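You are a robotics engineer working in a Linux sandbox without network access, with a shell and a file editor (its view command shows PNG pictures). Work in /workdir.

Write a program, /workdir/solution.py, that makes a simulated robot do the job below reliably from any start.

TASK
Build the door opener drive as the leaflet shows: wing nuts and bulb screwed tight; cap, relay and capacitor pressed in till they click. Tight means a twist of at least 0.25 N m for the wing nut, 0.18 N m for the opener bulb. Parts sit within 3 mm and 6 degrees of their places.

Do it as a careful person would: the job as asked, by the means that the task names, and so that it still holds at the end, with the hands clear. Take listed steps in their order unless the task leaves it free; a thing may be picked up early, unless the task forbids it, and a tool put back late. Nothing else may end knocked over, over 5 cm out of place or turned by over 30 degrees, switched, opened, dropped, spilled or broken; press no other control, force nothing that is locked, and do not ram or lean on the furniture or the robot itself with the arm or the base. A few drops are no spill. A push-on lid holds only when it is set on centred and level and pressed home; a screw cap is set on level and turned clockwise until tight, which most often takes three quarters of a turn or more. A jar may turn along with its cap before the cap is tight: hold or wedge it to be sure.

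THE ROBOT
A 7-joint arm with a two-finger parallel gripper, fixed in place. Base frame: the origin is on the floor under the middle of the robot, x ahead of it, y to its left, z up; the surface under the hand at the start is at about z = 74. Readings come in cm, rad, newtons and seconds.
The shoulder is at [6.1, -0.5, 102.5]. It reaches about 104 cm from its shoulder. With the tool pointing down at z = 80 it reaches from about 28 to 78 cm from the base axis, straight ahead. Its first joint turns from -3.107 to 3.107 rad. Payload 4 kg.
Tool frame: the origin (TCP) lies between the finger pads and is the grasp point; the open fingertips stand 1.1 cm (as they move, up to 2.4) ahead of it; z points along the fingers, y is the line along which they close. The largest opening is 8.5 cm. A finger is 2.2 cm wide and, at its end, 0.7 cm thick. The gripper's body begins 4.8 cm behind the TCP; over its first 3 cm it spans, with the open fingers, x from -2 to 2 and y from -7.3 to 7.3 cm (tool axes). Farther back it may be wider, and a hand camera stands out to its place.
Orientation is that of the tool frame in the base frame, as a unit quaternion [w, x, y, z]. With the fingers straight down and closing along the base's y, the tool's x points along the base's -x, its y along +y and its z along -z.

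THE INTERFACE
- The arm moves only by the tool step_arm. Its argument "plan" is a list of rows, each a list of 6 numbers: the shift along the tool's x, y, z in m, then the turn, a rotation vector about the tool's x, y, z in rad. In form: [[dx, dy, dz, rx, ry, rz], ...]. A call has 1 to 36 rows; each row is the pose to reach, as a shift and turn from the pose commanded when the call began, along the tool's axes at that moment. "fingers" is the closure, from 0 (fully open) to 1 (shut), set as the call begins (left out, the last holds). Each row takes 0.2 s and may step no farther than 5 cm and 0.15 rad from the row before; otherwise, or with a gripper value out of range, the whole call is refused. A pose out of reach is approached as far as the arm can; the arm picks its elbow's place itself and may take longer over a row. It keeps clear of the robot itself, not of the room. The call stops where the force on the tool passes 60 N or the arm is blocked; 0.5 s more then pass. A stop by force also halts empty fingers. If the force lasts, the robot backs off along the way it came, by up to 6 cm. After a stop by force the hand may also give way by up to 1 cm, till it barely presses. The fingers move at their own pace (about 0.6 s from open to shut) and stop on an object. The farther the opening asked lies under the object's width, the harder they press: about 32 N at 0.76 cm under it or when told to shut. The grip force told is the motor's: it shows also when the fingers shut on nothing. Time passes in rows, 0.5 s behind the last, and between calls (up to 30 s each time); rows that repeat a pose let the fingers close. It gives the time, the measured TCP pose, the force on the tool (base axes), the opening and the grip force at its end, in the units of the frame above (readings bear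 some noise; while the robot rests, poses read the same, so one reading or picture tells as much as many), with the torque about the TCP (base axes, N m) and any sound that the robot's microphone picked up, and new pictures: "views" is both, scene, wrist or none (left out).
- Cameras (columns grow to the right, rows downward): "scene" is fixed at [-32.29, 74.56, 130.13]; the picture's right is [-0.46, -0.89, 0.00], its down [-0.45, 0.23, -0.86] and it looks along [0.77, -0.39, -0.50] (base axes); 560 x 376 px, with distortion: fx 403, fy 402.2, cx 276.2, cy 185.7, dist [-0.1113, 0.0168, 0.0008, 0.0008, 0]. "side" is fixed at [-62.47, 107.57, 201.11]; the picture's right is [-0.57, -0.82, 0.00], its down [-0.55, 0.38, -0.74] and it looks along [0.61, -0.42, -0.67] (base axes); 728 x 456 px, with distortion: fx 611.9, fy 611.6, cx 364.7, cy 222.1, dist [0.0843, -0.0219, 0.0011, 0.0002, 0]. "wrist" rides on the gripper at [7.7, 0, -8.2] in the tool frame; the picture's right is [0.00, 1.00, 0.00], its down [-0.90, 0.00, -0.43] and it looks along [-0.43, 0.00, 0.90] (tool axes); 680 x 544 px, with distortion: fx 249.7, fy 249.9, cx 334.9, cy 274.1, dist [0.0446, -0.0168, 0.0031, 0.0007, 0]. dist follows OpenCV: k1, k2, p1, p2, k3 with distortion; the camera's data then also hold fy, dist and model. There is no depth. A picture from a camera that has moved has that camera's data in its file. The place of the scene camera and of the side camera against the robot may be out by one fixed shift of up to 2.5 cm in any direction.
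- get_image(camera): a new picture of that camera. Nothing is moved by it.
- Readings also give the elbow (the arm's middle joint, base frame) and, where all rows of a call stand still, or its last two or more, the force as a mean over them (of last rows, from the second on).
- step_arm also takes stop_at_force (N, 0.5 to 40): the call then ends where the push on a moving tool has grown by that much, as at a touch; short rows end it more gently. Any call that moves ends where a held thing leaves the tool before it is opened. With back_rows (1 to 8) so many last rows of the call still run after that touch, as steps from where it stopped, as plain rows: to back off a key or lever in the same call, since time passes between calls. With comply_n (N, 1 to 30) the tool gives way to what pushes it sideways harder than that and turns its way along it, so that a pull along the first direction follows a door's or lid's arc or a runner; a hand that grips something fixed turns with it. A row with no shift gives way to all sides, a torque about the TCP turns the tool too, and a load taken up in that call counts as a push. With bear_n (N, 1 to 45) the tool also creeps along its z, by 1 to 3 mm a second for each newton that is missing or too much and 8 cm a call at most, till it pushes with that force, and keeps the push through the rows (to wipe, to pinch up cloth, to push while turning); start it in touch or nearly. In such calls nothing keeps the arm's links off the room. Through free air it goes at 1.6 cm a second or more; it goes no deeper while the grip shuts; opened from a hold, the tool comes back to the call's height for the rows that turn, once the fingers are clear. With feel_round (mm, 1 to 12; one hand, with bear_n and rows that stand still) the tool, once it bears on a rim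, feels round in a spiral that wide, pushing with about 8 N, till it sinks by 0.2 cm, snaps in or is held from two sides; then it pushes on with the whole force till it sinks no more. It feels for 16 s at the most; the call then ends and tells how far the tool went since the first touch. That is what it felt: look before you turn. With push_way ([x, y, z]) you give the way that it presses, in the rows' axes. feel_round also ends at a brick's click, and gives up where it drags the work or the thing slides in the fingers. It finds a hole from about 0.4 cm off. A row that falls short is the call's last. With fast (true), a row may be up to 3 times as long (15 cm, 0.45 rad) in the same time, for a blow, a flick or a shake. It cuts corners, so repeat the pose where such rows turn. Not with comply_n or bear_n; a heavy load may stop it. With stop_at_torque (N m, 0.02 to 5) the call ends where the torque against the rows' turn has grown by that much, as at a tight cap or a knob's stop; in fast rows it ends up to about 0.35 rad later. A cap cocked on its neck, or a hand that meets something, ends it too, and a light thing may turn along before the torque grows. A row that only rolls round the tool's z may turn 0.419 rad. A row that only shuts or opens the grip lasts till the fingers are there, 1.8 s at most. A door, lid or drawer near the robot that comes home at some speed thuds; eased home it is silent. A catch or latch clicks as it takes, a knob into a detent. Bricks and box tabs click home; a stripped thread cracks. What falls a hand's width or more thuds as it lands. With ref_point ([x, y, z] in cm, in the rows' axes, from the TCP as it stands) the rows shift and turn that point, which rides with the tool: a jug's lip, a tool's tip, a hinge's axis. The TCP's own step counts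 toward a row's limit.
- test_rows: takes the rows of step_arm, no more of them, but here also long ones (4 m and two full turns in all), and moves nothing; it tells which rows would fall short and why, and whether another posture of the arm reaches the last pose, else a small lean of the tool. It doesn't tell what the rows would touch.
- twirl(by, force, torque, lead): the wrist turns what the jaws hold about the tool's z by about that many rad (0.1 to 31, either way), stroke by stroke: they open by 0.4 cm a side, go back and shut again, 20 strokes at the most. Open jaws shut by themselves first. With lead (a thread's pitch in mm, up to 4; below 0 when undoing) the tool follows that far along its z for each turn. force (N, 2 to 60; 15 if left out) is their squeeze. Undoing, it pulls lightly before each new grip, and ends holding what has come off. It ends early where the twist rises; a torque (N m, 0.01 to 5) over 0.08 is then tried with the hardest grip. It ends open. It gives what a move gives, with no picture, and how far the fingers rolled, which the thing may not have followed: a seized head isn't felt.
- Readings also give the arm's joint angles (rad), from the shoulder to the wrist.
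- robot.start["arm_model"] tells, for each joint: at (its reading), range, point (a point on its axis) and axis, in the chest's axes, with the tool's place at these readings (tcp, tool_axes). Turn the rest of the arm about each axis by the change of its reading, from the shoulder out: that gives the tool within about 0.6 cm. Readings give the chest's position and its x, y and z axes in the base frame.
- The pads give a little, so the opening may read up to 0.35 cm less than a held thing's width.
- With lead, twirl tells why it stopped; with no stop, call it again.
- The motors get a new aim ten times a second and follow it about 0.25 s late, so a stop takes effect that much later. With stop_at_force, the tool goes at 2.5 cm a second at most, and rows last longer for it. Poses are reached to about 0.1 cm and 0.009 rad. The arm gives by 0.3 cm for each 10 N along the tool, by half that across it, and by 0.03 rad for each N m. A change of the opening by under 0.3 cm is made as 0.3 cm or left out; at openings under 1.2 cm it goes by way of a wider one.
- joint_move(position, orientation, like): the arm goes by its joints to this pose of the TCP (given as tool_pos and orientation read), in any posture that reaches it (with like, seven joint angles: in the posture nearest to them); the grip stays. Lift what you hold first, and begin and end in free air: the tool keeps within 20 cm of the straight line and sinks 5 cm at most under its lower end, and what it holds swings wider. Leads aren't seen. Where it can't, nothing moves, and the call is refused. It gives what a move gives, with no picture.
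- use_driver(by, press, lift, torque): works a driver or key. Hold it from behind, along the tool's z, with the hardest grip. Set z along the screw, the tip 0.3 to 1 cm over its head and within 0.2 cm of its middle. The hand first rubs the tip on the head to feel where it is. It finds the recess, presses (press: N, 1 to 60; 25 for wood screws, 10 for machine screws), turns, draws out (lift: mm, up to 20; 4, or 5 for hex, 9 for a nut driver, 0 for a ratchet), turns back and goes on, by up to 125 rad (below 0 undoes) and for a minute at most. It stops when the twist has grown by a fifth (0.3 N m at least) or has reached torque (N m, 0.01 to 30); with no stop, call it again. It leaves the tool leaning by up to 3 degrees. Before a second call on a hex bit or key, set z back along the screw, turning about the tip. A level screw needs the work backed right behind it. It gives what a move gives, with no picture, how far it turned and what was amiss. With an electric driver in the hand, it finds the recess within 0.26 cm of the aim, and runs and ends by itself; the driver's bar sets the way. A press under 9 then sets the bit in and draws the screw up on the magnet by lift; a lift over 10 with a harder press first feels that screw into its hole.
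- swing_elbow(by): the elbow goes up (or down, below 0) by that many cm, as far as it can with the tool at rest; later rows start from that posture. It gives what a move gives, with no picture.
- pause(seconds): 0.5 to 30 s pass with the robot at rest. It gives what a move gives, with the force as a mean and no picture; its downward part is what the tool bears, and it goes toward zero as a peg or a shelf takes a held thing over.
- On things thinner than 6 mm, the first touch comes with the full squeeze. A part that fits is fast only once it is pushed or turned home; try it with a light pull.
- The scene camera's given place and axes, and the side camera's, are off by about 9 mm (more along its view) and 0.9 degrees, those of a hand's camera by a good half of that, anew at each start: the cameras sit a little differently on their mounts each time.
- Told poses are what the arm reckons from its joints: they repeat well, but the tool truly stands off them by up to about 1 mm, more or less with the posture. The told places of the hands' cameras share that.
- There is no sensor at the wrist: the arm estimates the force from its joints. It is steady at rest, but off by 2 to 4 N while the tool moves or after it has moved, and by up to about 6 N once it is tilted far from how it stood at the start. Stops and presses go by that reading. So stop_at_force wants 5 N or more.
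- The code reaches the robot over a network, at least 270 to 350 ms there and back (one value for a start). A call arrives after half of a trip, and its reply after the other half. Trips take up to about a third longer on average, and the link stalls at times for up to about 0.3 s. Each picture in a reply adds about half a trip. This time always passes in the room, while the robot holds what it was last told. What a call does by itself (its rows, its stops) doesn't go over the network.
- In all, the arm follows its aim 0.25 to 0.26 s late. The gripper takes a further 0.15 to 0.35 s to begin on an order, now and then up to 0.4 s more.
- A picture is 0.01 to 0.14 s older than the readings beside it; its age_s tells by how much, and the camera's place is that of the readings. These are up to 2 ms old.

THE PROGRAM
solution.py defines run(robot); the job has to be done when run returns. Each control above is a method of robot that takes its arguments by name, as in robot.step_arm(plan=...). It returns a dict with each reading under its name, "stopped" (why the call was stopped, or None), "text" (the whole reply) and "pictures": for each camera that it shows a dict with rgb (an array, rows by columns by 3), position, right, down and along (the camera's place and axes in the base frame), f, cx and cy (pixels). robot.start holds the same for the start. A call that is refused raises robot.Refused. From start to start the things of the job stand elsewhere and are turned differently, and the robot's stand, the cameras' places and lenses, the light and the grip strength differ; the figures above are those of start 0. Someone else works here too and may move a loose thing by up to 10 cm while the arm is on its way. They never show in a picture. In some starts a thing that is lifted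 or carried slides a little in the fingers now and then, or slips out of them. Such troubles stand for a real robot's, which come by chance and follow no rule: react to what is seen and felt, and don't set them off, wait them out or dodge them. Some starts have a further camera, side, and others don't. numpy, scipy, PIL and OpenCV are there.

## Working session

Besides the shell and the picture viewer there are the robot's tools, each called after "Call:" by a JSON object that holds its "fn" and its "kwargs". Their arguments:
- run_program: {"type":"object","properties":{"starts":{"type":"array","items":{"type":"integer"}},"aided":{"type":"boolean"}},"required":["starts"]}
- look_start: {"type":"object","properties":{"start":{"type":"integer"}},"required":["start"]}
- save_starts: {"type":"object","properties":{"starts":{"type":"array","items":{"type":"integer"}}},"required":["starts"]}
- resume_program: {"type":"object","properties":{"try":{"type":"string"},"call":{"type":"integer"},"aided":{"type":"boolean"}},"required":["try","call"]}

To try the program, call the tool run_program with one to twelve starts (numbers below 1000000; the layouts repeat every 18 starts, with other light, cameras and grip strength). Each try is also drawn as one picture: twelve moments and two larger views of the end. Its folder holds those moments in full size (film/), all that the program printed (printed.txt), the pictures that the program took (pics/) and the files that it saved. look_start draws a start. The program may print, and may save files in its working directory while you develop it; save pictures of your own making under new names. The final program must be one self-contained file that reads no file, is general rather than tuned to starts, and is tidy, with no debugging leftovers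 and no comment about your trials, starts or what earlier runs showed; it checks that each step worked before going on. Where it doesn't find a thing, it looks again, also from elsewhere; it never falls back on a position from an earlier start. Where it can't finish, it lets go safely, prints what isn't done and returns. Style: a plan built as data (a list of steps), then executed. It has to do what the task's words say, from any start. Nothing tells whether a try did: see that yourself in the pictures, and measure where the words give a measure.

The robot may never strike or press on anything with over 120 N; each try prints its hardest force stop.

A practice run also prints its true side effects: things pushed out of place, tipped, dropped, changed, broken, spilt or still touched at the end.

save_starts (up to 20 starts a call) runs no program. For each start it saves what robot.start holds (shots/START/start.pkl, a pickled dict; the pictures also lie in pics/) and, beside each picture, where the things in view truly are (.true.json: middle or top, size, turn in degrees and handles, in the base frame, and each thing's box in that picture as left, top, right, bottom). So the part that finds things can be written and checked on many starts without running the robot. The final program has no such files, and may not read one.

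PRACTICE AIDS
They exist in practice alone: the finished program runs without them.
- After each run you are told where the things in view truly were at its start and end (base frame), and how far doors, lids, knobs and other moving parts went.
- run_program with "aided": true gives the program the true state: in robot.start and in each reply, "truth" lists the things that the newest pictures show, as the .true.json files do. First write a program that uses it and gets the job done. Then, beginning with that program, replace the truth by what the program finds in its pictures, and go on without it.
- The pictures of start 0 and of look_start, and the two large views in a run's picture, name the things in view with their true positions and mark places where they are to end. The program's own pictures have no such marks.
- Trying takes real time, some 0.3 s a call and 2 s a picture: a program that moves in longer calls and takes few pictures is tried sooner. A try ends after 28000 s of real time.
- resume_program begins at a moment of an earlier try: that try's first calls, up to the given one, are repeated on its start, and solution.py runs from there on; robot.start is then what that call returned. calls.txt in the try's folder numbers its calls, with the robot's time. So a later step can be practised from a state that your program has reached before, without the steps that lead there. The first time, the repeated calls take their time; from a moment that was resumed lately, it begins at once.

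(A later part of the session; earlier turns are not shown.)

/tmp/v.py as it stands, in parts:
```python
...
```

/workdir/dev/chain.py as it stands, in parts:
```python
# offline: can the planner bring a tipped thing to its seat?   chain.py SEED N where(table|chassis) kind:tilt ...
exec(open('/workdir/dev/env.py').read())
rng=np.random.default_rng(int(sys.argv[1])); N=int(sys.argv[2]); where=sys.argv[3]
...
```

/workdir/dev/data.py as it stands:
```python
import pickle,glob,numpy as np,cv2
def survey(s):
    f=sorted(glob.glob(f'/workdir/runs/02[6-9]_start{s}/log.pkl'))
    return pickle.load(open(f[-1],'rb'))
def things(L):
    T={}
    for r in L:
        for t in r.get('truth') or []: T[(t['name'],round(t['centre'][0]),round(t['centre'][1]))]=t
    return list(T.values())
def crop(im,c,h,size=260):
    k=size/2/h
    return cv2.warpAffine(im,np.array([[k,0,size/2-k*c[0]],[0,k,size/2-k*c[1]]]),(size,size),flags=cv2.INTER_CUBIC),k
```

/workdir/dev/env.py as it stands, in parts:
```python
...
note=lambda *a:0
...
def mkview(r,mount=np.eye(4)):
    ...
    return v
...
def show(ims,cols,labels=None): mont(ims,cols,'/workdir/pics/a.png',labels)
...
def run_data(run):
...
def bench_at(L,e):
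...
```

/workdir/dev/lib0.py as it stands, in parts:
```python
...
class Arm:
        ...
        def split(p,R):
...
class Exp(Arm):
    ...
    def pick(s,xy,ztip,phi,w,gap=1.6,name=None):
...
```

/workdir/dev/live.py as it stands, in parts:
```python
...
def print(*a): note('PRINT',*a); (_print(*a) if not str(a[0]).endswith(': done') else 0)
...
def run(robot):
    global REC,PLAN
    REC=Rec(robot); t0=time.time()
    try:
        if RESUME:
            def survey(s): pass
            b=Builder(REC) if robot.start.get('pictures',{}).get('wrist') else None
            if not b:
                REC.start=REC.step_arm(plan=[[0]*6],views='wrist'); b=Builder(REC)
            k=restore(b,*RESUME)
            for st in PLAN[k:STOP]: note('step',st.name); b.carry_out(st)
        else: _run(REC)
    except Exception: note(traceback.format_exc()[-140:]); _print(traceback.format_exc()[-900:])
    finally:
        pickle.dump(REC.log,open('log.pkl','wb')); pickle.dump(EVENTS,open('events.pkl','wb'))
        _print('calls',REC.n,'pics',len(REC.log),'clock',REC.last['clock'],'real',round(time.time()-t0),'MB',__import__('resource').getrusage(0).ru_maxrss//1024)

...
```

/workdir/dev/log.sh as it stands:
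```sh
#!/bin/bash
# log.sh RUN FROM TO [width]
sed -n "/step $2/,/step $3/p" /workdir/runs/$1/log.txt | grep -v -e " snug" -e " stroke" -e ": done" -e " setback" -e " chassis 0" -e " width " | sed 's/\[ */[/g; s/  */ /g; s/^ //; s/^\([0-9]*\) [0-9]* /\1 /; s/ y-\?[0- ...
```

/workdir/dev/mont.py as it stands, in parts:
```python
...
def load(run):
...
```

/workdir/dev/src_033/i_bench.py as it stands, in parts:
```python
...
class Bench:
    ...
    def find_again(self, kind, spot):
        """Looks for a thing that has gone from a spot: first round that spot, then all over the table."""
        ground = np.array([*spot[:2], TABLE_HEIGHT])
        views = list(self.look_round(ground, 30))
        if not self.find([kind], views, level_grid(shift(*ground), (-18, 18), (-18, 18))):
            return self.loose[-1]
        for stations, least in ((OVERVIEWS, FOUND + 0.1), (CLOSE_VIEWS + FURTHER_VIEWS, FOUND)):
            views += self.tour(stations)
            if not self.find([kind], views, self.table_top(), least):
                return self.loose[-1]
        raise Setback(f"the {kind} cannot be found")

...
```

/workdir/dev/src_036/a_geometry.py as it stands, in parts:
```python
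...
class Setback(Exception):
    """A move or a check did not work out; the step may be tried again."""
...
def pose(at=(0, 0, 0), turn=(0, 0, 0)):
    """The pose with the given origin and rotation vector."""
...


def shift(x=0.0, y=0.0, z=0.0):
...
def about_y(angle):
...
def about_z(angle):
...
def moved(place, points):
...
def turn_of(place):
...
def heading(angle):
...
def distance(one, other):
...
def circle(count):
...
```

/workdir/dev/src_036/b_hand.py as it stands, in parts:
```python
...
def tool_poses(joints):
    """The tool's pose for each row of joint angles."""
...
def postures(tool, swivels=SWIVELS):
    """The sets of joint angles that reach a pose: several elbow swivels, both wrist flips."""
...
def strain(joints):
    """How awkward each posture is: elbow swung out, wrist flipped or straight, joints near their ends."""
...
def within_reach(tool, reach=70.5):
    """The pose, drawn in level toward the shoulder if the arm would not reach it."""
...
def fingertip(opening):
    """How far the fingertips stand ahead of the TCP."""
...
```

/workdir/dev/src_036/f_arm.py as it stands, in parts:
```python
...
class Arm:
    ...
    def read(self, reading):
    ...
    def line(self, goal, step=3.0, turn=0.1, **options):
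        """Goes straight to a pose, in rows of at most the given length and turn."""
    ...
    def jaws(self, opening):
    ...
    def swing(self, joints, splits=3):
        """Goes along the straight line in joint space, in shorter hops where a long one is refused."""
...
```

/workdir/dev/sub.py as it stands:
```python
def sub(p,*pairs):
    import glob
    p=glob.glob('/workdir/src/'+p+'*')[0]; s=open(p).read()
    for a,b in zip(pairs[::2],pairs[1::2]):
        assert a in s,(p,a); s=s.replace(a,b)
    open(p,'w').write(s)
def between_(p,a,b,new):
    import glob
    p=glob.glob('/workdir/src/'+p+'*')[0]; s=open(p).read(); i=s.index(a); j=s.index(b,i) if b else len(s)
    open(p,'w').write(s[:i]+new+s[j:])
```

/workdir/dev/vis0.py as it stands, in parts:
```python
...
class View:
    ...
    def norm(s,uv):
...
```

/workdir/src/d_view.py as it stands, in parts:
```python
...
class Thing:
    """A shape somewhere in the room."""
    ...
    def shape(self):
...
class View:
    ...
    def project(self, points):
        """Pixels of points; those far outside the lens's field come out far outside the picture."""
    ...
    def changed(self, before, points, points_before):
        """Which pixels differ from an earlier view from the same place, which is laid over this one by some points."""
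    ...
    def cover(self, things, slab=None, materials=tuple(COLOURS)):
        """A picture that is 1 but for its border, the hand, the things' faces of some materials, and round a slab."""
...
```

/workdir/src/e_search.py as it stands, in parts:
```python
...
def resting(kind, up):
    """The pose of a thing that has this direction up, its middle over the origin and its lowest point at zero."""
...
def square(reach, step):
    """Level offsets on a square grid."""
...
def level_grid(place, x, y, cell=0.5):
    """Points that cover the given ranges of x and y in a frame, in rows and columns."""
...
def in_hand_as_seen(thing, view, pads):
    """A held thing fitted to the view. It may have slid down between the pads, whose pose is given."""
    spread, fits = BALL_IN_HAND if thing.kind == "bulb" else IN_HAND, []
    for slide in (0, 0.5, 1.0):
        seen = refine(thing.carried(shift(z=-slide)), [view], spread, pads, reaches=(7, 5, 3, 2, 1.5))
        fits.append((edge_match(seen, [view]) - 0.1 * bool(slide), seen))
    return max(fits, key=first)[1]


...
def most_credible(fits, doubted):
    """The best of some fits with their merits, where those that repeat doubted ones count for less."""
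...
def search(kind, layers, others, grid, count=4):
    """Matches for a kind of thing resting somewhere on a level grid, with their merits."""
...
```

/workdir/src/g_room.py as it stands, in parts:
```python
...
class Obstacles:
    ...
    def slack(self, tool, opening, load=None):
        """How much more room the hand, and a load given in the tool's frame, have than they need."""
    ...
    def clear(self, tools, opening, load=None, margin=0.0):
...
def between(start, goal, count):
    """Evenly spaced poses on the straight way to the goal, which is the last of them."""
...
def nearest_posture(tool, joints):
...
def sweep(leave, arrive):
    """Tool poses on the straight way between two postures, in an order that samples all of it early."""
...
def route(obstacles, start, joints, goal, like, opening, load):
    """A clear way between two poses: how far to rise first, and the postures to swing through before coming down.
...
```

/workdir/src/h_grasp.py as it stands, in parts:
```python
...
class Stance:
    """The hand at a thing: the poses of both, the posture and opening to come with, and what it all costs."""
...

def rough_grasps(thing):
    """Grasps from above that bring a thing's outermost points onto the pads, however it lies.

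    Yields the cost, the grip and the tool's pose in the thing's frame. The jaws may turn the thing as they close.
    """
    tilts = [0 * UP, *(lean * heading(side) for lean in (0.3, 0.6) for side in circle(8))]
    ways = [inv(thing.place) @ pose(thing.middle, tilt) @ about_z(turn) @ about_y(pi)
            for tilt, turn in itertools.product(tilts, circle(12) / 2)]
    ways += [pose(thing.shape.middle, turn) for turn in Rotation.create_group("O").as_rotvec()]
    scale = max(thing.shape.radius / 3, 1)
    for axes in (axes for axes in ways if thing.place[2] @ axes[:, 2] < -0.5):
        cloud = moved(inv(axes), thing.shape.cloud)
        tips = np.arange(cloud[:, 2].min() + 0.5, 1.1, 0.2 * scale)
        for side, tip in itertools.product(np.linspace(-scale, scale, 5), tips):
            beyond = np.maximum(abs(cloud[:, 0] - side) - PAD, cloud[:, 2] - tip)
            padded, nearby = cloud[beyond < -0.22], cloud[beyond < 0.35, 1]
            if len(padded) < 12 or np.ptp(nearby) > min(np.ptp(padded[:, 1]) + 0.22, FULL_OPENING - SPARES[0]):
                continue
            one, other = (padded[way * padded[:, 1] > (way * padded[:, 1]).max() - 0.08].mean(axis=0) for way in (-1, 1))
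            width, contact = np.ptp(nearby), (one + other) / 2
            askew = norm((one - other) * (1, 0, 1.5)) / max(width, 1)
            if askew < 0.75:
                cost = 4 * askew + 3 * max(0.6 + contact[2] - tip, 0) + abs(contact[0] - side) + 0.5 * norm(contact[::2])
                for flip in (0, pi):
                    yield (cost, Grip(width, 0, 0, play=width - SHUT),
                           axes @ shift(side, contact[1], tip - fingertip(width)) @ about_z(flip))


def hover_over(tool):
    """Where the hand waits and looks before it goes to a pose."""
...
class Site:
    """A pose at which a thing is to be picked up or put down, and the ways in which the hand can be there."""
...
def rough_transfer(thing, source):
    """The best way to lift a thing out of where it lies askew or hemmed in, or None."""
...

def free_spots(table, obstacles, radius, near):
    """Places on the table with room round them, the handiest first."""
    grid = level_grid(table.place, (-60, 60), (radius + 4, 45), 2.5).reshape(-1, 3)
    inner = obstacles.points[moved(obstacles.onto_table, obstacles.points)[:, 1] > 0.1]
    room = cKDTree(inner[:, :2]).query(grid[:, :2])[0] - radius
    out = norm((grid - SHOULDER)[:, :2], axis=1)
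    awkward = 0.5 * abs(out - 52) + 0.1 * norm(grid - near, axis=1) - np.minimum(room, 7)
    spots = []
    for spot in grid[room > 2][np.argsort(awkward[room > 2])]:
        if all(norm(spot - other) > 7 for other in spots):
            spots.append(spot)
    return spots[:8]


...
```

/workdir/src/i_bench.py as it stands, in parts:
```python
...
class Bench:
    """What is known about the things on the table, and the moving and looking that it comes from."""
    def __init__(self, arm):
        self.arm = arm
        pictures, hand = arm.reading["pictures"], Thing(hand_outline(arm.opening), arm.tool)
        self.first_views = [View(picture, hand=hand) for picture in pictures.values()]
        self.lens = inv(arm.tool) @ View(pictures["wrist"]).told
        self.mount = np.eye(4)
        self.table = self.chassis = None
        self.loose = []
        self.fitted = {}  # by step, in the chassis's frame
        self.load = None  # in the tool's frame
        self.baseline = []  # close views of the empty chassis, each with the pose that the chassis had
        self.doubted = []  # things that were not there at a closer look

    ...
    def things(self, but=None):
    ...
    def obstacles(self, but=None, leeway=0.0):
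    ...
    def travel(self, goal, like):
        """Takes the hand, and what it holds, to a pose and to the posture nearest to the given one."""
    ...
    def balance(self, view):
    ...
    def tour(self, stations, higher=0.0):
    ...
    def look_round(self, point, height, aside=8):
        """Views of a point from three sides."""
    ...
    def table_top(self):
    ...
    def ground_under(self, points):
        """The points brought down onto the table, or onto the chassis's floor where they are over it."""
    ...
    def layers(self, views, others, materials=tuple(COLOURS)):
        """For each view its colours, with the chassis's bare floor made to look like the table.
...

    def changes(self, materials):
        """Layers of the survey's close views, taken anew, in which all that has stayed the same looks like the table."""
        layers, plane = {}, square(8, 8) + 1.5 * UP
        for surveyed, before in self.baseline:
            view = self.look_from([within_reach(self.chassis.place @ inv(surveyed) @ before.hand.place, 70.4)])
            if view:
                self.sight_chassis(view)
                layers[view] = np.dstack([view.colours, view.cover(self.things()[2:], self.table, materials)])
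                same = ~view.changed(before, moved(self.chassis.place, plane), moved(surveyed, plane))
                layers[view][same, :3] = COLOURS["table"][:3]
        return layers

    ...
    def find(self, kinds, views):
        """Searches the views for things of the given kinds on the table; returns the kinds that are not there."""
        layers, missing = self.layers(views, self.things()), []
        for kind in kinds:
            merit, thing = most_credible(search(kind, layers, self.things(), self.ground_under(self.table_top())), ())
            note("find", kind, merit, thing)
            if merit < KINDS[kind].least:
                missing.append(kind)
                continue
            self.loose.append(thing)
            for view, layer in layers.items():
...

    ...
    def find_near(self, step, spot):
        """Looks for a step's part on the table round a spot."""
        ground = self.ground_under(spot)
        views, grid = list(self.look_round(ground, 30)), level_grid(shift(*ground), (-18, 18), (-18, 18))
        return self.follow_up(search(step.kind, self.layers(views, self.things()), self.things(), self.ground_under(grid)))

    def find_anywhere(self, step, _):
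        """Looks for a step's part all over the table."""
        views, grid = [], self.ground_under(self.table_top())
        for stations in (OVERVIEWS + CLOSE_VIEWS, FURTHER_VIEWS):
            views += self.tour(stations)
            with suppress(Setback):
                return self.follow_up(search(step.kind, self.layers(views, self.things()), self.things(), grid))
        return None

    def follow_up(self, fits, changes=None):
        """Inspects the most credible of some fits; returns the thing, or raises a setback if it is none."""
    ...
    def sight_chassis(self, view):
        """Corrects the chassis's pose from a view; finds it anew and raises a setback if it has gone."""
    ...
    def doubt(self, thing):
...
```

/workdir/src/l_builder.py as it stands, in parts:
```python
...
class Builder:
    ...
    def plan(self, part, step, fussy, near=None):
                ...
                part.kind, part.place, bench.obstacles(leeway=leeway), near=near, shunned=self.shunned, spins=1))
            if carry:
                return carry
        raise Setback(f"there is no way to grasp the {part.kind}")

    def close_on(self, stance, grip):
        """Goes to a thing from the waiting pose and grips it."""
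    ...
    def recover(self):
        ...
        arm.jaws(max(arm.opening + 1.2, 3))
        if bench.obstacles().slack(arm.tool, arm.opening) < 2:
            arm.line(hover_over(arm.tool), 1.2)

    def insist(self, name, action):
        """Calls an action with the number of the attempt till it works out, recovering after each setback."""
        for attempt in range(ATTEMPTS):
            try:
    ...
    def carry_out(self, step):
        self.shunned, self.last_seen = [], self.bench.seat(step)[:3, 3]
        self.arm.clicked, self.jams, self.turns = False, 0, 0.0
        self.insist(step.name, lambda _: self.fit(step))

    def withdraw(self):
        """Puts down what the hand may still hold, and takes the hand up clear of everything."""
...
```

```bash
cd /workdir && dev/log.sh 037_start4 spacer bridge 170 | head -24; echo; dev/log.sh 037_start6 "left wing" "upper" 170 | head -40; grep -h "^calls" runs/035*/printed.txt
```

```text
277 step spacer
281 sight spacer 0.78 <[45.58 58.71 74.57] tilt0.0 yaw-9 err[-0.02 0.11 -0.03] t0> pic67
281 carry w2.2 7>7 c1.0 open4.2/4.2 seat=True
289 load 0.49 <[38.74 40.88 88.56] tilt0.4 yaw-135 err[0.04 0.08 -0.14] t0> pic68 [-0.04 0.01 0.05] [-0.1 -0.3 -0.1]
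290 DROP hover [0.33 0.45 9.12]
292 PRINT spacer: test drop
303 find at seat 0.20 <[38.72 40.96 81.51] tilt0.2 yaw-45 err[-7.88 -4.94 6.51] t0> pic71 [0.2 0.15] [-0.03 -0. 0.89]
325 inspect spacer 0.44 <[40.2 44.51 75.97] tilt81.0 yaw173 err[-6.4 -1.39 0.97] t0> pic78 [0.44 0.31 0.28 0.31]
325 PRINT spacer: there is no way to grasp the spacer
326 PRINT spacer: there is no way to grasp the spacer
327 PRINT spacer: there is no way to grasp the spacer
328 PRINT spacer: there is no way to grasp the spacer
329 FAILED spacer the spacer has failed 5 times
330 step board
339 inspect board 0.89 <[63.57 7.27 74.76] tilt95.6 yaw-55 err[0.07 0.07 -0.04] t95> pic81 [0.84 0.89 0.64 0.5 0.18 0.89]
343 sight board 0.89 <[63.57 7.25 74.77] tilt95.6 yaw-54 err[0.07 0.05 -0.03] t95> pic82
343 carry w6.97 6>6 c1.2 open8.5/8.5 seat=False
361 inspect board 0.88 <[56.89 0.66 74.77] tilt95.7 yaw-45 err[0.09 0.06 -0.03] t95> pic85 [0.83 0.88 0.63 0.53 0.19 0.88]
365 sight board 0.88 <[56.88 0.67 74.77] tilt95.5 yaw-45 err[0.08 0.07 -0.03] t95> pic86
365 carry w6.05 88>8 c8.8 open8.1/8.1 seat=True
371 REFUSED joint_move it found no way there; nothing moved
375 load 0.76 <[45.76 45.95 83.3 ] tilt0.3 yaw-45 err[0.06 0.05 -0.1 ] t0> pic87 [0.13 -0.02 0.04] [0.2 -0.4 0.4]
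376 DROP hover [-1.44 -1.33 6.77]
378 PRINT board: test drop

360 step left wing nut
365 sight nut 0.82 <[57.34 18.52 74.98] tilt0.0 yaw27 err[-0.06 0.02 -0.02] t0> pic79
365 carry w0.39 0>0 c0.1 open3.2/3.2 seat=True
373 load 0.52 <[34.45 44.98 86.09] tilt1.3 yaw-75 err[-0.05 -0.02 -0.01] t0> pic80 [0.03 -0.04 0.01] [0. 0.9 0. ]
374 DROP hover [0.57 1.95 2.93]
376 PRINT left wing nut: test drop
387 find at seat 0.31 <[34.43 44.92 84.48] tilt0.1 yaw33 err[-2.87 -1.98 9.38] t121> pic83 [0.31 0.27 0.28] [-0.04 -0.04 0.45]
410 inspect nut 0.40 <[42.12 38.12 75.11] tilt121.0 yaw31 err[4.82 -8.78 0.01] t121> pic90 [0.34 0.36 0.37 0.4 0.35 0.38]
419 find on table 0.47 <[42.73 40.18 75.11] tilt121.0 yaw40 err[5.43 -6.72 0.01] t121> [0.47 0.41 0.42 0.4 ]
429 inspect nut 0.32 <[41.61 39.77 75.29] tilt90.0 yaw-112 err[4.31 -7.13 0.19] t121> pic96 [0.28 0.32 0.32 0.32 0.29 0.27]
458 find on table 0.46 <[42.41 40.36 75.11] tilt121.0 yaw139 err[5.11 -6.54 0.01] t121> [0.4 0.46 0.44 0.39]
468 inspect nut 0.35 <[41.93 38.73 75.11] tilt121.0 yaw-46 err[4.63 -8.17 0.01] t121> pic109 [0.32 0.33 0.29 0.35 0.3 0.28]
483 find on table 0.42 <[37.36 45.34 75.11] tilt121.0 yaw-29 err[0.06 -1.56 0.01] t121> [0.4 0.38 0.46 0.42]
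494 inspect nut 0.40 <[36.01 44.56 75.38] tilt0.0 yaw110 err[-1.29 -2.34 0.28] t121> pic117 [0.39 0.4 0.36 0.37 0.28 0.33]
498 sight nut 0.67 <[81.44 37.87 74.98] tilt0.0 yaw86 err[-0.16 -0.03 -0.02] t0> pic118
498 carry w3.76 30>30 c4.2 open5.8/5.8 seat=False
518 inspect nut 0.72 <[55.26 16.92 74.98] tilt0.0 yaw-0 err[-0.04 0.02 -0.02] t0> pic121 [0.68 0.72 0.33 0.35 0.34 0.72]
522 sight nut 0.84 <[55.29 16.9 74.98] tilt0.0 yaw0 err[-0.01 0. -0.02] t0> pic122
522 carry w0.39 0>0 c0.1 open3.2/3.2 seat=True
530 load 0.49 <[34.35 44.92 86.1 ] tilt0.2 yaw15 err[-0.05 -0.08 -0.1 ] t2> pic123 [0.13 0.03 0.03] [-0.1 0.1 0.1]
532 lowered 0.01 None [-1.3 -3.1 7.7] False
569 fitted left wing nut 0.64 <[34.47 44.93 83.51] tilt0.7 yaw157 err[-0.13 0.03 -0.09] t0> pic124 [0.02 -0. -0.02]
569 RECOVERED true[0.1 0.1 -0.4]t0
569 step right wing nut
578 find at seat 0.35 <[42.7 35.79 83.81] tilt108.6 yaw-99 err[8.1 -9.11 0.21] t0> pic127 [0.3 0.27 0.35] [1.61 -0.61 1.07]
600 inspect nut 0.45 <[40.97 37.42 78.24] tilt106.1 yaw160 err[3.67 -9.58 3.14] t121> pic134 [0.45 0.38 0.37 0.36 0.34 0.44]
600 PRINT right wing nut: there is no way to grasp the nut
601 PRINT right wing nut: there is no way to grasp the nut
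602 PRINT right wing nut: there is no way to grasp the nut
603 PRINT right wing nut: there is no way to grasp the nut
604 PRINT right wing nut: there is no way to grasp the nut
605 FAILED nut the right wing nut has failed 5 times
606 step board
615 inspect board 0.91 <[77.67 10.41 74.76] tilt95.0 yaw-169 err[-0.03 0.01 -0.04] t95> pic137 [0.86 0.91 0.66 0.52 0.2 0.91]
618 sight board 0.91 <[77.67 10.4 74.77] tilt95.1 yaw-169 err[-0.03 0. -0.03] t95> pic138
618 carry w6.97 7>7 c1.9 open8.5/8.5 seat=False
636 inspect board 0.90 <[49.51 7.72 74.74] tilt95.5 yaw-44 err[-0.09 0.02 -0.06] t95> pic141 [0.85 0.9 0.66 0.53 0.23 0.9 ]
640 sight board 0.90 <[48.17 7.55 74.73] tilt95.1 yaw-47 err[-0.03 -0.05 -0.07] t95> pic142
645 sight board 0.89 <[48.17 7.57 74.73] tilt95.2 yaw-47 err[-0.03 -0.03 -0.07] t95> pic143
645 carry w6.97 6>6 c1.2 open8.5/8.5 seat=False
calls 593 pics 100 clock 1442.4 real 647 MB 326
calls 732 pics 171 clock 2120.6 real 2716 MB 528
calls 474 pics 77 clock 1131.8 real 536 MB 326
calls 487 pics 77 clock 1192.9 real 576 MB 327
```

```bash
cd /workdir && cat > /tmp/c.py <<'E'
exec(open('/workdir/dev/env.py').read())
# usage: run pics(4 changed) basepics
ims=[]
for arg in sys.argv[1:]:
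    run,new,old=arg.split(':'); L,E=run_data(run); new=int(new); old=int(old)
    for k in range(4):
        e=[e for e in E if e['pic']==new+k][0]; B,v,_=bench_at(L,e)
        e0=[e for e in E if e['pic']>=old+k and e['tag']!='chassis' or e['pic']==old+k][0]; B0,_,_=bench_at(L,e0); v0=mkview(L[old+k],B.mount); B0.balance(v0)
        plane=square(8,8)+1.5*UP
        ch=v.changed(v0,moved(B.chassis.place,plane),moved(B0.chassis.place,plane))
        im=np.clip(255*(v.rgb/255.)**0.7,0,255).astype(np.uint8); cs,_=cv2.findContours(ch.astype(np.uint8),cv2.RETR_LIST,cv2.CHAIN_APPROX_NONE); cv2.drawContours(im,cs,-1,(0,255,0),1)
        c=v.project(moved(B.chassis.place,(0,0,2))); ims.append(crop(im,c,170,440)[0])
show(ims,4)
E
grep -n "calibrated" runs/037_start4/log.txt runs/037_start6/log.txt | cut -c1-200; python /tmp/c.py 037_start4:72:10 037_start6:84:10
```

```text
runs/037_start4/log.txt:2:  38     99 calibrated [0.78 0.74 0.77 0.75 0.74 0.75 0.79 0.78 0.71 0.75 0.79 0.7 ]
runs/037_start6/log.txt:2:  38     95 calibrated [0.75 0.75 0.81 0.73 0.78 0.71 0.81 0.78 0.7  0.75 0.78 0.75]
```

View /workdir/pics/a.png

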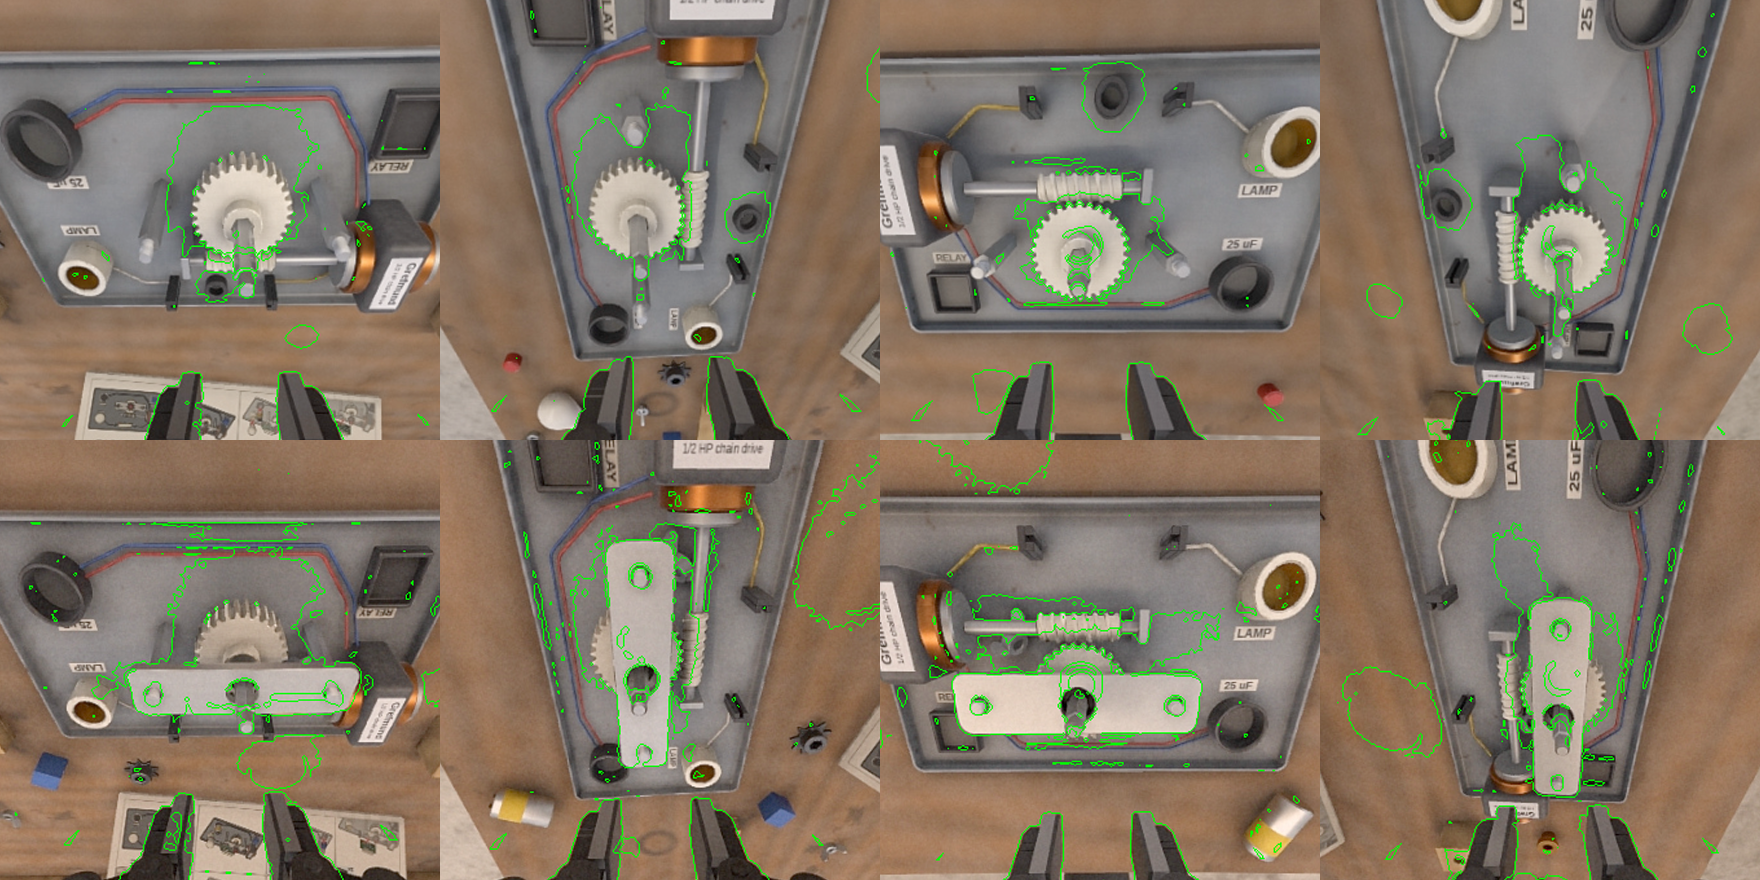

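```bash
cd /workdir && rm -rf dev/src_037 && cp -r src dev/src_037 && cat > /tmp/e.py <<'E'
exec(open('/workdir/dev/sub.py').read())
between_('f_arm','    def swing(self','        if self.stopped:\n            raise Setback(f"the arm was stopped on its way','''    def swing(self, joints, splits=4):
        """Goes along the straight line in joint space, in shorter hops where that bends much or is refused."""
        halfway = (self.joints + joints) / 2
        start, middle, goal = tool_poses([self.joints, halfway, joints])
        bend = (middle - (start + goal) / 2)[:3, 3]
        x, y, z, w = Rotation.from_matrix(goal[:3, :3]).as_quat().tolist()
        if not splits or (norm(bend) < 12 and bend[2] > -4):
            with suppress(self.robot.Refused):
                self.read(self.robot.joint_move(position=goal[:3, 3].tolist(), orientation=[w, x, y, z],
                                                like=joints.tolist()))
                if self.stopped:
                    raise Setback(f"the arm was stopped on its way: {self.stopped}")
                return
        if splits:
            self.swing(halfway, splits - 1)
            self.swing(joints, splits - 1)
        elif distance(start, goal) > 12 or norm(turn_of(inv(start) @ goal)) > 0.8 or self.line(goal):
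            raise Setback("the arm cannot get there")
''')
between_('f_arm','        if self.stopped:\n            raise Setback(f"the arm was stopped on its way: {self.stopped}")\n',None,'') if False else None
s=open('/workdir/src/f_arm.py').read()
tail='        if self.stopped:\n            raise Setback(f"the arm was stopped on its way: {self.stopped}")\n'
assert s.endswith(tail); open('/workdir/src/f_arm.py','w').write(s[:-len(tail)])
between_('g_room','def route(',None,'''def route(obstacles, start, joints, goal, like, opening, load):
    """A clear way between two poses: how far to rise first, and the postures to swing through before coming down.

    Where a straight swing is not clear, or sags toward the table, the upper arm is raised halfway.
    """
    rises = sorted(itertools.product((0, 3, 6, 10, 15, 22), repeat=2), key=lambda pair: pair[0] + 1.1 * pair[1])
    lowest = min(start[2, 3], goal[2, 3], TABLE_HEIGHT + 14) - 1.5
    for floor, hump, (first_rise, last_rise) in itertools.product((lowest, 0), (0, 0.4, 0.8, 1.2), rises):
        top = within_reach(shift(z=first_rise) @ start) if first_rise else start
        over = within_reach(shift(z=last_rise) @ goal) if last_rise else goal
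        leave, arrive = nearest_posture(top, joints) if first_rise else joints, nearest_posture(over, like)
        if leave is None or arrive is None:
            continue
        way = [(leave + arrive) / 2 - hump * np.eye(7)[1], arrive] if hump else [arrive]
        tools = np.vstack([sweep(*leg) for leg in zip([leave, *way], way)])
        if (tools[:, 2, 3].min() > floor and obstacles.clear(tools, opening, load, TRAVEL_MARGIN)
                and obstacles.clear(between(over, goal, last_rise // 2), opening, load)
                and obstacles.clear(between(start, top, first_rise // 2)[1:], opening, load, -0.3)):
            return top if first_rise else None, way
    raise Setback("there is no clear way")
''')
E
python /tmp/e.py; tail -24 src/f_arm.py; cat > /tmp/t.py <<'E'
exec(open('/workdir/dev/env.py').read())
import re,ast
for d,n in [('037_start6', 638),('036_start6', 469),('037_start3', 827),('037_start6', 666),('035_start29', 348),('037_start4', 363),('035_start31', 347),('037_start4', 658),('037_start6', 670),('035_start30', 70),('035_start33', 364),('037_start3', 92)]:
    T=open(f'/workdir/runs/{d}/trace.txt').read().splitlines(); E=pickle.load(open(f'/workdir/runs/{d}/events.pkl','rb'))
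    q=[np.array(ast.literal_eval(re.search(r' q(\[.*?\])',l)[1])) for l in T[n-2:n]]
    e=[e for e in E if e['n']<=n][-1]; B=Bench.__new__(Bench); th=lambda t:t and Thing(*t)
    B.table=th(e['table']); B.chassis=th(e['chassis']); B.loose=[th(t) for t in e['loose']]; B.fitted={PLAN[k]:th(v) for k,v in e['fitted'].items()}
    a,b=tool_poses(q); t=time.time()
    top,way=route(B.obstacles(),a,q[0],b,q[1],8.1,None)
    leave=q[0] if top is None else nearest_posture(top,q[0]); P=np.vstack([sweep(*l) for l in zip([leave,*way],way)])[:,:3,3]
    print(d,n,'ends',a[2,3].round(),b[2,3].round(),'rise',0 if top is None else round(top[2,3]-a[2,3]),round(tool_poses(way[-1])[0][2,3]-b[2,3]),len(way),'z',P[:,2].min().round(),P[:,2].max().round(),round(time.time()-t,1))
E
python /tmp/t.py
```

```text
    def roll(self, angle, advance=0.0, **options):
        """Turns about the tool's z, clockwise as the hand sees it, while advancing along it."""
        count = int(abs(angle) / 0.3) + 1
        return self.rows([self.tool @ pose(advance * k / count * UP, angle * k / count * UP)
                          for k in range(1, count + 1)], **options)

    def swing(self, joints, splits=4):
        """Goes along the straight line in joint space, in shorter hops where that bends much or is refused."""
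        halfway = (self.joints + joints) / 2
        start, middle, goal = tool_poses([self.joints, halfway, joints])
        bend = (middle - (start + goal) / 2)[:3, 3]
        x, y, z, w = Rotation.from_matrix(goal[:3, :3]).as_quat().tolist()
        if not splits or (norm(bend) < 12 and bend[2] > -4):
            with suppress(self.robot.Refused):
                self.read(self.robot.joint_move(position=goal[:3, 3].tolist(), orientation=[w, x, y, z],
                                                like=joints.tolist()))
                if self.stopped:
                    raise Setback(f"the arm was stopped on its way: {self.stopped}")
                return
        if splits:
            self.swing(halfway, splits - 1)
            self.swing(joints, splits - 1)
        elif distance(start, goal) > 12 or norm(turn_of(inv(start) @ goal)) > 0.8 or self.line(goal):
            raise Setback("the arm cannot get there")
037_start6 638 ends 85.0 81.0 rise 6 22 1 z 81.0 103.0 0.1
036_start6 469 ends 88.0 81.0 rise 3 22 1 z 80.0 103.0 0.1
037_start3 827 ends 94.0 81.0 rise 0 22 1 z 83.0 103.0 0.1
037_start6 666 ends 94.0 80.0 rise 0 22 1 z 83.0 102.0 0.1
035_start29 348 ends 92.0 81.0 rise 6 15 1 z 79.0 98.0 0.1
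037_start4 363 ends 89.0 91.0 rise 10 10 1 z 88.0 101.0 0.1
035_start31 347 ends 88.0 84.0 rise 3 10 1 z 84.0 94.0 0.1
037_start4 658 ends 84.0 85.0 rise 10 6 1 z 84.0 94.0 0.1
037_start6 670 ends 81.0 95.0 rise 15 0 1 z 84.0 96.0 0.1
035_start30 70 ends 90.0 92.0 rise 0 6 1 z 87.0 98.0 0.1
035_start33 364 ends 92.0 94.0 rise 3 0 1 z 87.0 95.0 0.1
037_start3 92 ends 92.0 89.0 rise 6 3 1 z 87.0 98.0 0.1
```

```bash
cd /workdir && cat > /tmp/e.py <<'E'
exec(open('/workdir/dev/sub.py').read())
sub('i_bench',
'''        self.baseline = []  # close views of the empty chassis, each with the pose that the chassis had
''','''        self.baseline = []  # close views of the chassis before the step, each with the pose that it had
''',
'''    def changes(self, materials):
        """Layers of the survey's close views, taken anew, in which all that has stayed the same looks like the table."""
''','''    def memorise(self):
        """Takes close views of the chassis as it is now, to tell later what has fallen into it."""
        views = self.tour(CLOSE_VIEWS)
        for view in views:
            self.sight_chassis(view)
        self.baseline = [(self.chassis.place, view) for view in views]

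    def changes(self, materials):
        """Layers of the baseline's views, taken anew, in which all that has stayed the same looks like the table."""
''',
'''        ground = self.ground_under(spot)
        views, grid = list(self.look_round(ground, 30)), level_grid(shift(*ground), (-18, 18), (-18, 18))
        return self.follow_up(search(step.kind, self.layers(views, self.things()), self.things(), self.ground_under(grid)))
''','''        ground = np.array([*spot[:2], TABLE_HEIGHT])
        views, grid = list(self.look_round(ground, 30)), level_grid(shift(*ground), (-18, 18), (-18, 18))
        return self.follow_up(search(step.kind, self.table_layers(views), self.things(), grid))
''',
'''        views, grid = [], self.ground_under(self.table_top())
        for stations in (OVERVIEWS + CLOSE_VIEWS, FURTHER_VIEWS):
            views += self.tour(stations)
            with suppress(Setback):
                return self.follow_up(search(step.kind, self.layers(views, self.things()), self.things(), grid))
''','''        views = []
        for stations in (OVERVIEWS + LEAFLET_VIEWS, FURTHER_VIEWS):
            views += self.tour(stations)
            with suppress(Setback):
                return self.follow_up(search(step.kind, self.table_layers(views), self.things(), self.table_top()))
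''',
'''        layers, missing = self.layers(views, self.things()), []
        for kind in kinds:
            merit, thing = most_credible(search(kind, layers, self.things(), self.ground_under(self.table_top())), ())
''','''        layers, missing = self.table_layers(views), []
        for kind in kinds:
            merit, thing = most_credible(search(kind, layers, self.things(), self.table_top()), ())
''',
'''    def memorise(self):''','''    def table_layers(self, views):
        """Layers in which only the table counts, and what lies on it unknown."""
        return {view: np.dstack([view.colours, view.cover(self.things(), self.table)]) for view in views}

    def memorise(self):''')
sub('l_builder',
'''        self.arm.clicked, self.jams, self.turns = False, 0, 0.0
''','''        self.arm.clicked, self.jams, self.turns = False, 0, 0.0
        if KINDS[step.kind].material in TONES:  # its colour would not give it away among the fitted parts
            self.insist("look at the chassis", lambda _: self.bench.memorise())
''',
'''            if carry:
                return carry
        raise Setback(f"there is no way to grasp the {part.kind}")''','''            if carry:
                return carry
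        bench.loose.remove(part)
        bench.doubt(part)
        raise Setback(f"there is no way to grasp the {part.kind}")''',
'''        if bench.obstacles().slack(arm.tool, arm.opening) < 2:
            arm.line(hover_over(arm.tool), 1.2)
''','''        if bench.obstacles().slack(arm.tool, arm.opening) < 2:
            arm.line(hover_over(arm.tool), 1.2)
        above = within_reach(shift(z=max(TABLE_HEIGHT + 14 - arm.tool[2, 3], 0)) @ arm.tool, 72)
        if bench.obstacles().clear(between(arm.tool, above, 6), arm.opening):
            arm.line(above, 1.2)
''')
sub('e_search','''    for slide in (0, 0.5, 1.0):''','''    for slide in (0, 0.5, 1.0, 1.6, 2.3):''',
'''- 0.1 * bool(slide), seen))''','''- 0.09 * bool(slide) - 0.02 * slide, seen))''')
E
python /tmp/e.py; cat > /tmp/t.py <<'E'
exec(open('/workdir/dev/env.py').read())
L,E=run_data('037_start0')
for e in E:
    if e['things'] and e['things'][0][0]=='bridge': print(e['n'],e['pic'],e['text'][:150])
E
python /tmp/t.py; dev/log.sh 037_start0 spacer bridge 150
```

```text
37 13 find bridge 0.83 <[20.72 66.85 75.28] tilt0.6 yaw45 err[-0.08  0.05 -0.02] t0 y45.0>
581 132 sight bridge 0.88 <[20.75 66.9  75.27] tilt0.9 yaw45 err[-0.05  0.1  -0.03] t0 y45.0> pic132
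589 133 load 0.61 <[41.94 37.41 88.42] tilt0.7 yaw135 err[-0.16  0.11 -0.08] t1 y135.0> pic133 [-0.17  0.01  0.05] [ 0.2 -0.6  0.2]
603 136 find at seat 0.19 <[42.02 37.31 82.08] tilt0.4 yaw-44 err[9.92 3.81 7.68] t180 y135.0> pic136 [0.19 0.18] [-0.01 -0.03 -0.08]
615 140 find in chassis 0.82 <[32.   33.51 74.43] tilt1.1 yaw135 err[-0.1   0.01  0.03] t180 y135.0> [0.82 0.3  0.82 0.79]
624 143 inspect bridge 0.83 <[31.99 33.5  74.39] tilt1.3 yaw135 err[-0.11  0.   -0.01] t180 y135.0> pic143 [0.79 0.82 0.83]
417 step spacer
422 sight spacer 0.81 <[25.81 56.77 74.57] tilt0.0 yaw-1 err[-0.09 0.07 -0.03] t0> pic105
422 carry w2.2 0>0 c0.1 open4.2/4.2 seat=True
431 load 0.58 <[42.2 37.29 88.47] tilt0.4 yaw15 err[0.1 0.09 -0.13] t0> pic106 [-0.11 0.02 0.15] [0. -0.4 -0.1]
432 DROP hover [-1.02 0.45 8.79]
434 PRINT spacer: test drop
445 find at seat 0.21 <[42.1 37.3 81.49] tilt0.4 yaw-45 err[0.5 -10.6 5.99] t90> pic109 [0.21 0.18] [0.03 -0.01 0.87]
467 inspect spacer 0.40 <[41.72 47.97 74.97] tilt0.0 yaw4 err[0.12 0.07 -0.53] t90> pic116 [0.36 0.4 0.36 0.38]
471 sight spacer 0.55 <[41.67 48.11 74.97] tilt0.0 yaw5 err[0.07 0.21 -0.53] t90> pic117
471 carry w2.2 15>15 c3.1 open4.2/4.2 seat=True
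480 load 0.20 <[42.08 37.33 88.71] tilt0.4 yaw-135 err[-0.12 -0.07 -0.69] t90> pic118 [0.01 -0.01 0.03] [0. -0.4 -0.2]
482 lowered 6.09 STOP [-1.4 1.5 0.1] False
483 felt 6.07 [-0.06 0.13] None
484 lowered 6.07 STOP [-0.8 2.1 1.5] False
485 felt 6.01 [0.13 0.33] None
486 lowered 5.90 STOP [0. -0.7 1.7] False
487 PRINT spacer: the spacer does not go into its seat
490 load 0.18 <[42.11 37.38 88.69] tilt1.2 yaw-135 err[-0.09 -0.02 -0.81] t85> pic119 [0.13 0.01 0.02] [-0. -1.1 0.1]
496 PRINT spacer: the spacer is not where it should be in the fingers
500 sight spacer 0.57 <[21.36 50.22 74.57] tilt0.0 yaw34 err[0.36 0.32 -0.53] t90> pic120
500 carry w2.2 0>0 c0.1 open4.2/4.2 seat=True
508 load 0.31 <[41.97 37.48 88.68] tilt1.5 yaw105 err[-0.23 0.58 -0.52] t90> pic121 [-0.17 0.02 0.01] [0. 1.5 -0.1]
510 lowered 6.19 STOP [-0.2 1.7 2.2] False
511 felt 6.18 [-0.07 0.14] None
512 lowered 6.19 STOP [-0.4 -0.2 1.2] False
513 felt 6.18 [-0.12 0.13] None
514 lowered 6.19 STOP [-0.7 0.3 -0.3] False
530 inspect spacer 0.66 <[21.3 50.52 75.1 ] tilt90.0 yaw-29 err[-0.1 0.02 0. ] t90> pic124 [0.63 0.44 0.66 0.46]
530 PRINT spacer: the spacer does not go into its seat
535 sight spacer 0.78 <[21.25 50.48 75.1 ] tilt90.0 yaw-29 err[-0.15 -0.02 0. ] t90> pic125
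535 carry w2.2 30>60 c7.8 open4.2/4.2 seat=False
541 REFUSED joint_move it found no way there; nothing moved
541 REFUSED joint_move it found no way there; nothing moved
558 inspect spacer 0.78 <[21.11 50. 74.57] tilt0.0 yaw4 err[-0.09 -0. -0.03] t0> pic128 [0.74 0.78 0.39 0.78]
562 sight spacer 0.80 <[21.11 50. 74.57] tilt0.0 yaw3 err[-0.09 0. -0.03] t0> pic129
562 carry w2.2 0>0 c0.1 open4.2/4.2 seat=True
571 load 0.57 <[41.95 37.3 88.68] tilt1.3 yaw180 err[-0.15 0. -0.02] t0> pic130 [-0.18 0.01 -0.04] [0.1 1.3 0. ]
573 lowered 0.10 STOP [0. 1.6 1.9] False
576 shaft <[42.07 37.28 80.38] tilt0.3 yaw77 err[-0.13 -0.02 0.08] t0>
576 fitted spacer 0.44 <[42.1 37.31 80.57] tilt0.2 yaw179 err[-0.1 0.01 -0.13] t0> pic131 [0.02 0.05 -0.05]
576 RECOVERED true[0.1 0.1 0.1]t0
576 step bridge
```

```bash
cd /workdir && python /tmp/v.py 400 1.6 3 037_start0:140,141,143
```

```text
(no output)
```

View /workdir/pics/a.png

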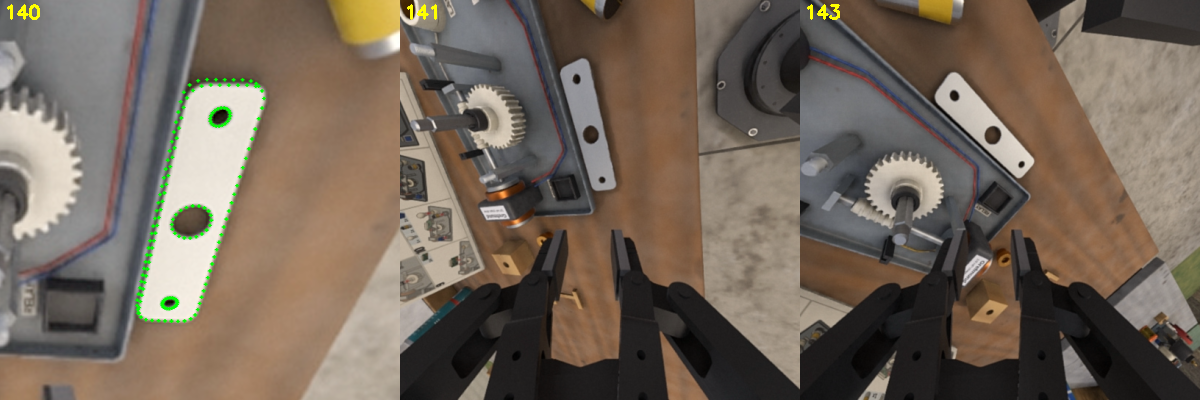

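```bash
cd /workdir && cat > /tmp/e.py <<'E'
exec(open('/workdir/dev/sub.py').read())
sub('h_grasp','''def free_spots(''','''def fingertip_stances(thing, obstacles):
    """Ways to stand the shut fingertips on a thing, having come along the tool's z; the handiest first."""
    top, stances = moved(thing.place, thing.shape.vertices)[:, 2].max(), []
    tips = np.array([(x, y, fingertip(0)) for x in (-PAD, PAD) for y in (-0.75, 0.75)])
    for tilt, turn in itertools.product(tilts(0.35, 0.65, 0.9), circle(8)):
        axes = pose(turn=tilt) @ about_z(turn) @ about_y(pi)
        ends = moved(axes, tips)
        tool = shift(*(*thing.middle[:2], top) - ends[ends[:, 2] < ends[:, 2].min() + 0.1].mean(axis=0)) @ axes
        joints = postures(tool @ shift(z=-HOVER))
        if len(joints) and len(postures(tool)) and obstacles.clear([tool @ shift(z=-back) for back in range(7)], 0):
            stances.append(Stance(3 * norm(tilt) + strain(joints).min(), thing.place, tool, joints[strain(joints).argmin()], 0))
    return sorted(stances, key=lambda stance: stance.cost)


def drag_for(thing, obstacles):
    """How to draw a hemmed-in thing into the open with the shut fingertips: a stance and a shift, or None."""
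    cloud, around = moved(thing.place, thing.shape.cloud), obstacles.points[obstacles.points[:, 2] > thing.bottom + 0.3]
    solid, ground_plan, shares = cKDTree(around), cKDTree(around[:, :2]), np.linspace(0.2, 1, 5)
    ways, stances = [], fingertip_stances(thing, obstacles)
    for way in (length * heading(side) for length in (2, 3.5, 5) for side in circle(16)):
        rubs = [(solid.query(cloud + share * way)[0] < 0.3).mean() for share in (0, *shares)]
        if max(rubs) < rubs[0] + 0.03 and moved(obstacles.onto_table, cloud + way)[:, 1].min() > 1:
            ways.append((np.minimum(ground_plan.query((cloud + way)[:, :2])[0], 2.5).mean() - 0.03 * norm(way), way))
    for (_, way), stance in itertools.product(sorted(ways, key=first, reverse=True), stances):
        tools = [shift(*share * way - 0.1 * UP) @ stance.tool for share in shares]
        if obstacles.clear([*tools, *(tools[-1] @ shift(z=-back) for back in (2, 4, 6))], 0):
            return stance, way
    return None


def free_spots(''',
'''    tilts = [0 * UP, *(lean * heading(side) for lean in (0.3, 0.6) for side in circle(8))]
''','',
'''itertools.product(tilts, circle(12) / 2)''','''itertools.product(tilts(0.3, 0.6), circle(12) / 2)''',
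'''def rough_grasps(''','''def tilts(*leans):
    """Rotation vectors for no tilt, and for each of the leans toward eight sides."""
    return [0 * UP, *(lean * heading(side) for lean in leans for side in circle(8))]


def rough_grasps(''')
sub('l_builder','''        bench.loose.remove(part)
        bench.doubt(part)
        raise Setback(f"there is no way to grasp the {part.kind}")''','''        self.draw_out(part)
        raise Setback(f"there was no way to grasp the {part.kind} where it lay")

    def draw_out(self, part):
        """Drags a part that cannot be grasped into the open, if there is a way; it has to be found anew."""
        arm, bench = self.arm, self.bench
        stance, way = drag_for(part, bench.obstacles(part, 0.1)) or (None, None)
        note("drag", part, stance and stance.tool, way)
        if stance:
            arm.jaws(0)
            bench.travel(stance.tool @ shift(z=-HOVER), stance.joints)
            arm.line(shift(z=0.3) @ stance.tool, 0.5, stop_at_force=TOUCH)
            if arm.line(shift(z=max(part.bottom + 0.3 - stance.tool[2, 3], -1.2)) @ stance.tool, 0.2, stop_at_force=TOUCH):
                arm.line(shift(*way) @ arm.tool, 0.4, stop_at_force=SNAG + TOUCH)
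            arm.line(shift(z=0.4) @ arm.tool)
            arm.line(arm.tool @ shift(z=-HOVER), 1.2)
        bench.loose.remove(part)
        bench.doubt(part)''')
E
python /tmp/e.py; cat > /tmp/t.py <<'E'
exec(open('/workdir/dev/env.py').read())
L,E=run_data('037_start0'); e=[e for e in E if e['n']==624][0]; B,v,T=bench_at(L,e); B.loose=[t for t in B.loose if t.kind!='bridge']
t=time.time(); s,w=drag_for(T[0],B.obstacles(None,0.1)); print(s.tool,inv(B.chassis.place)[:3,:3]@w,time.time()-t)
L,E=run_data('037_start6'); e=[e for e in E if e['n']==410][0]; B,v,T=bench_at(L,e); B.loose=B.loose[:-1]
for yaw in (0,1,2,3,4,5):
    th=Thing('nut',shift(37.3,46.9,74.4)@about_z(yaw)@resting('nut',KINDS['nut'].rests[2])); t=time.time()
    r=drag_for(th,B.obstacles(None,0.1)); print(moved(inv(B.chassis.place),th.middle), r and (inv(B.chassis.place)[:3,:3]@r[0].tool[:3,2],inv(B.chassis.place)[:3,:3]@r[1]),round(time.time()-t,1))
    B.loose.append(th); c=rough_transfer(th,Site('nut',th.place,B.obstacles(leeway=0.15),spins=1)); print('   rough',c and (c.cost,c.pick.tool[:3,2])); B.loose.pop()
E
python /tmp/t.py
```

```text
[[-1.     0.     0.    31.988]
 [ 0.     1.     0.    33.5  ]
 [-0.     0.    -1.    77.217]
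 [ 0.     0.     0.     1.   ]] [ 0. -2.  0.] 2.1020500659942627
[-6.695  1.581  1.106] None 1.0
   rough None
[-6.695  1.581  1.106] None 0.9
   rough None
[-6.695  1.581  1.106] None 0.9
   rough None
[-6.695  1.581  1.106] None 0.9
   rough None
[-6.695  1.581  1.106] None 0.9
   rough None
[-6.695  1.581  1.106] None 0.9
   rough None
```

```bash
cd /workdir && python - <<'E'
exec(open('/workdir/dev/sub.py').read())
sub('h_grasp','[0], 2.5).mean() - 0.03 * norm(way)','[0], 3.5).mean() - 0.03 * norm(way)')
s=open('/workdir/dev/live.py').read()
s=s.replace("for st in PLAN[k:STOP]: note('step',st.name); b.carry_out(st)","for st in PLAN[k:STOP]: note('step',st.name); b.carry_out(st)\n            b.withdraw()")
open('/workdir/dev/live.py','w').write(s)
E
cat > solution.py <<'E'
RESUME=('/workdir/runs/037_start0',625); STOP=5
exec(open('/workdir/dev/live.py').read())
E
grep -n "^ 62[3-6] " runs/037_start0/log.txt | cut -c1-150
```

```text
223: 624   1774 inspect bridge 0.83 <[31.99 33.5  74.39] tilt1.3 yaw135 err[-0.11  0.   -0.01] t180 y135.0> pic143 [0.79 0.82 0.83]
224: 624   1774 PRINT bridge: there is no way to grasp the bridge
225: 624   1774 setback 1
226: 626   1793 PRINT bridge: there is no way to grasp the bridge
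227: 626   1793 setback 2
```

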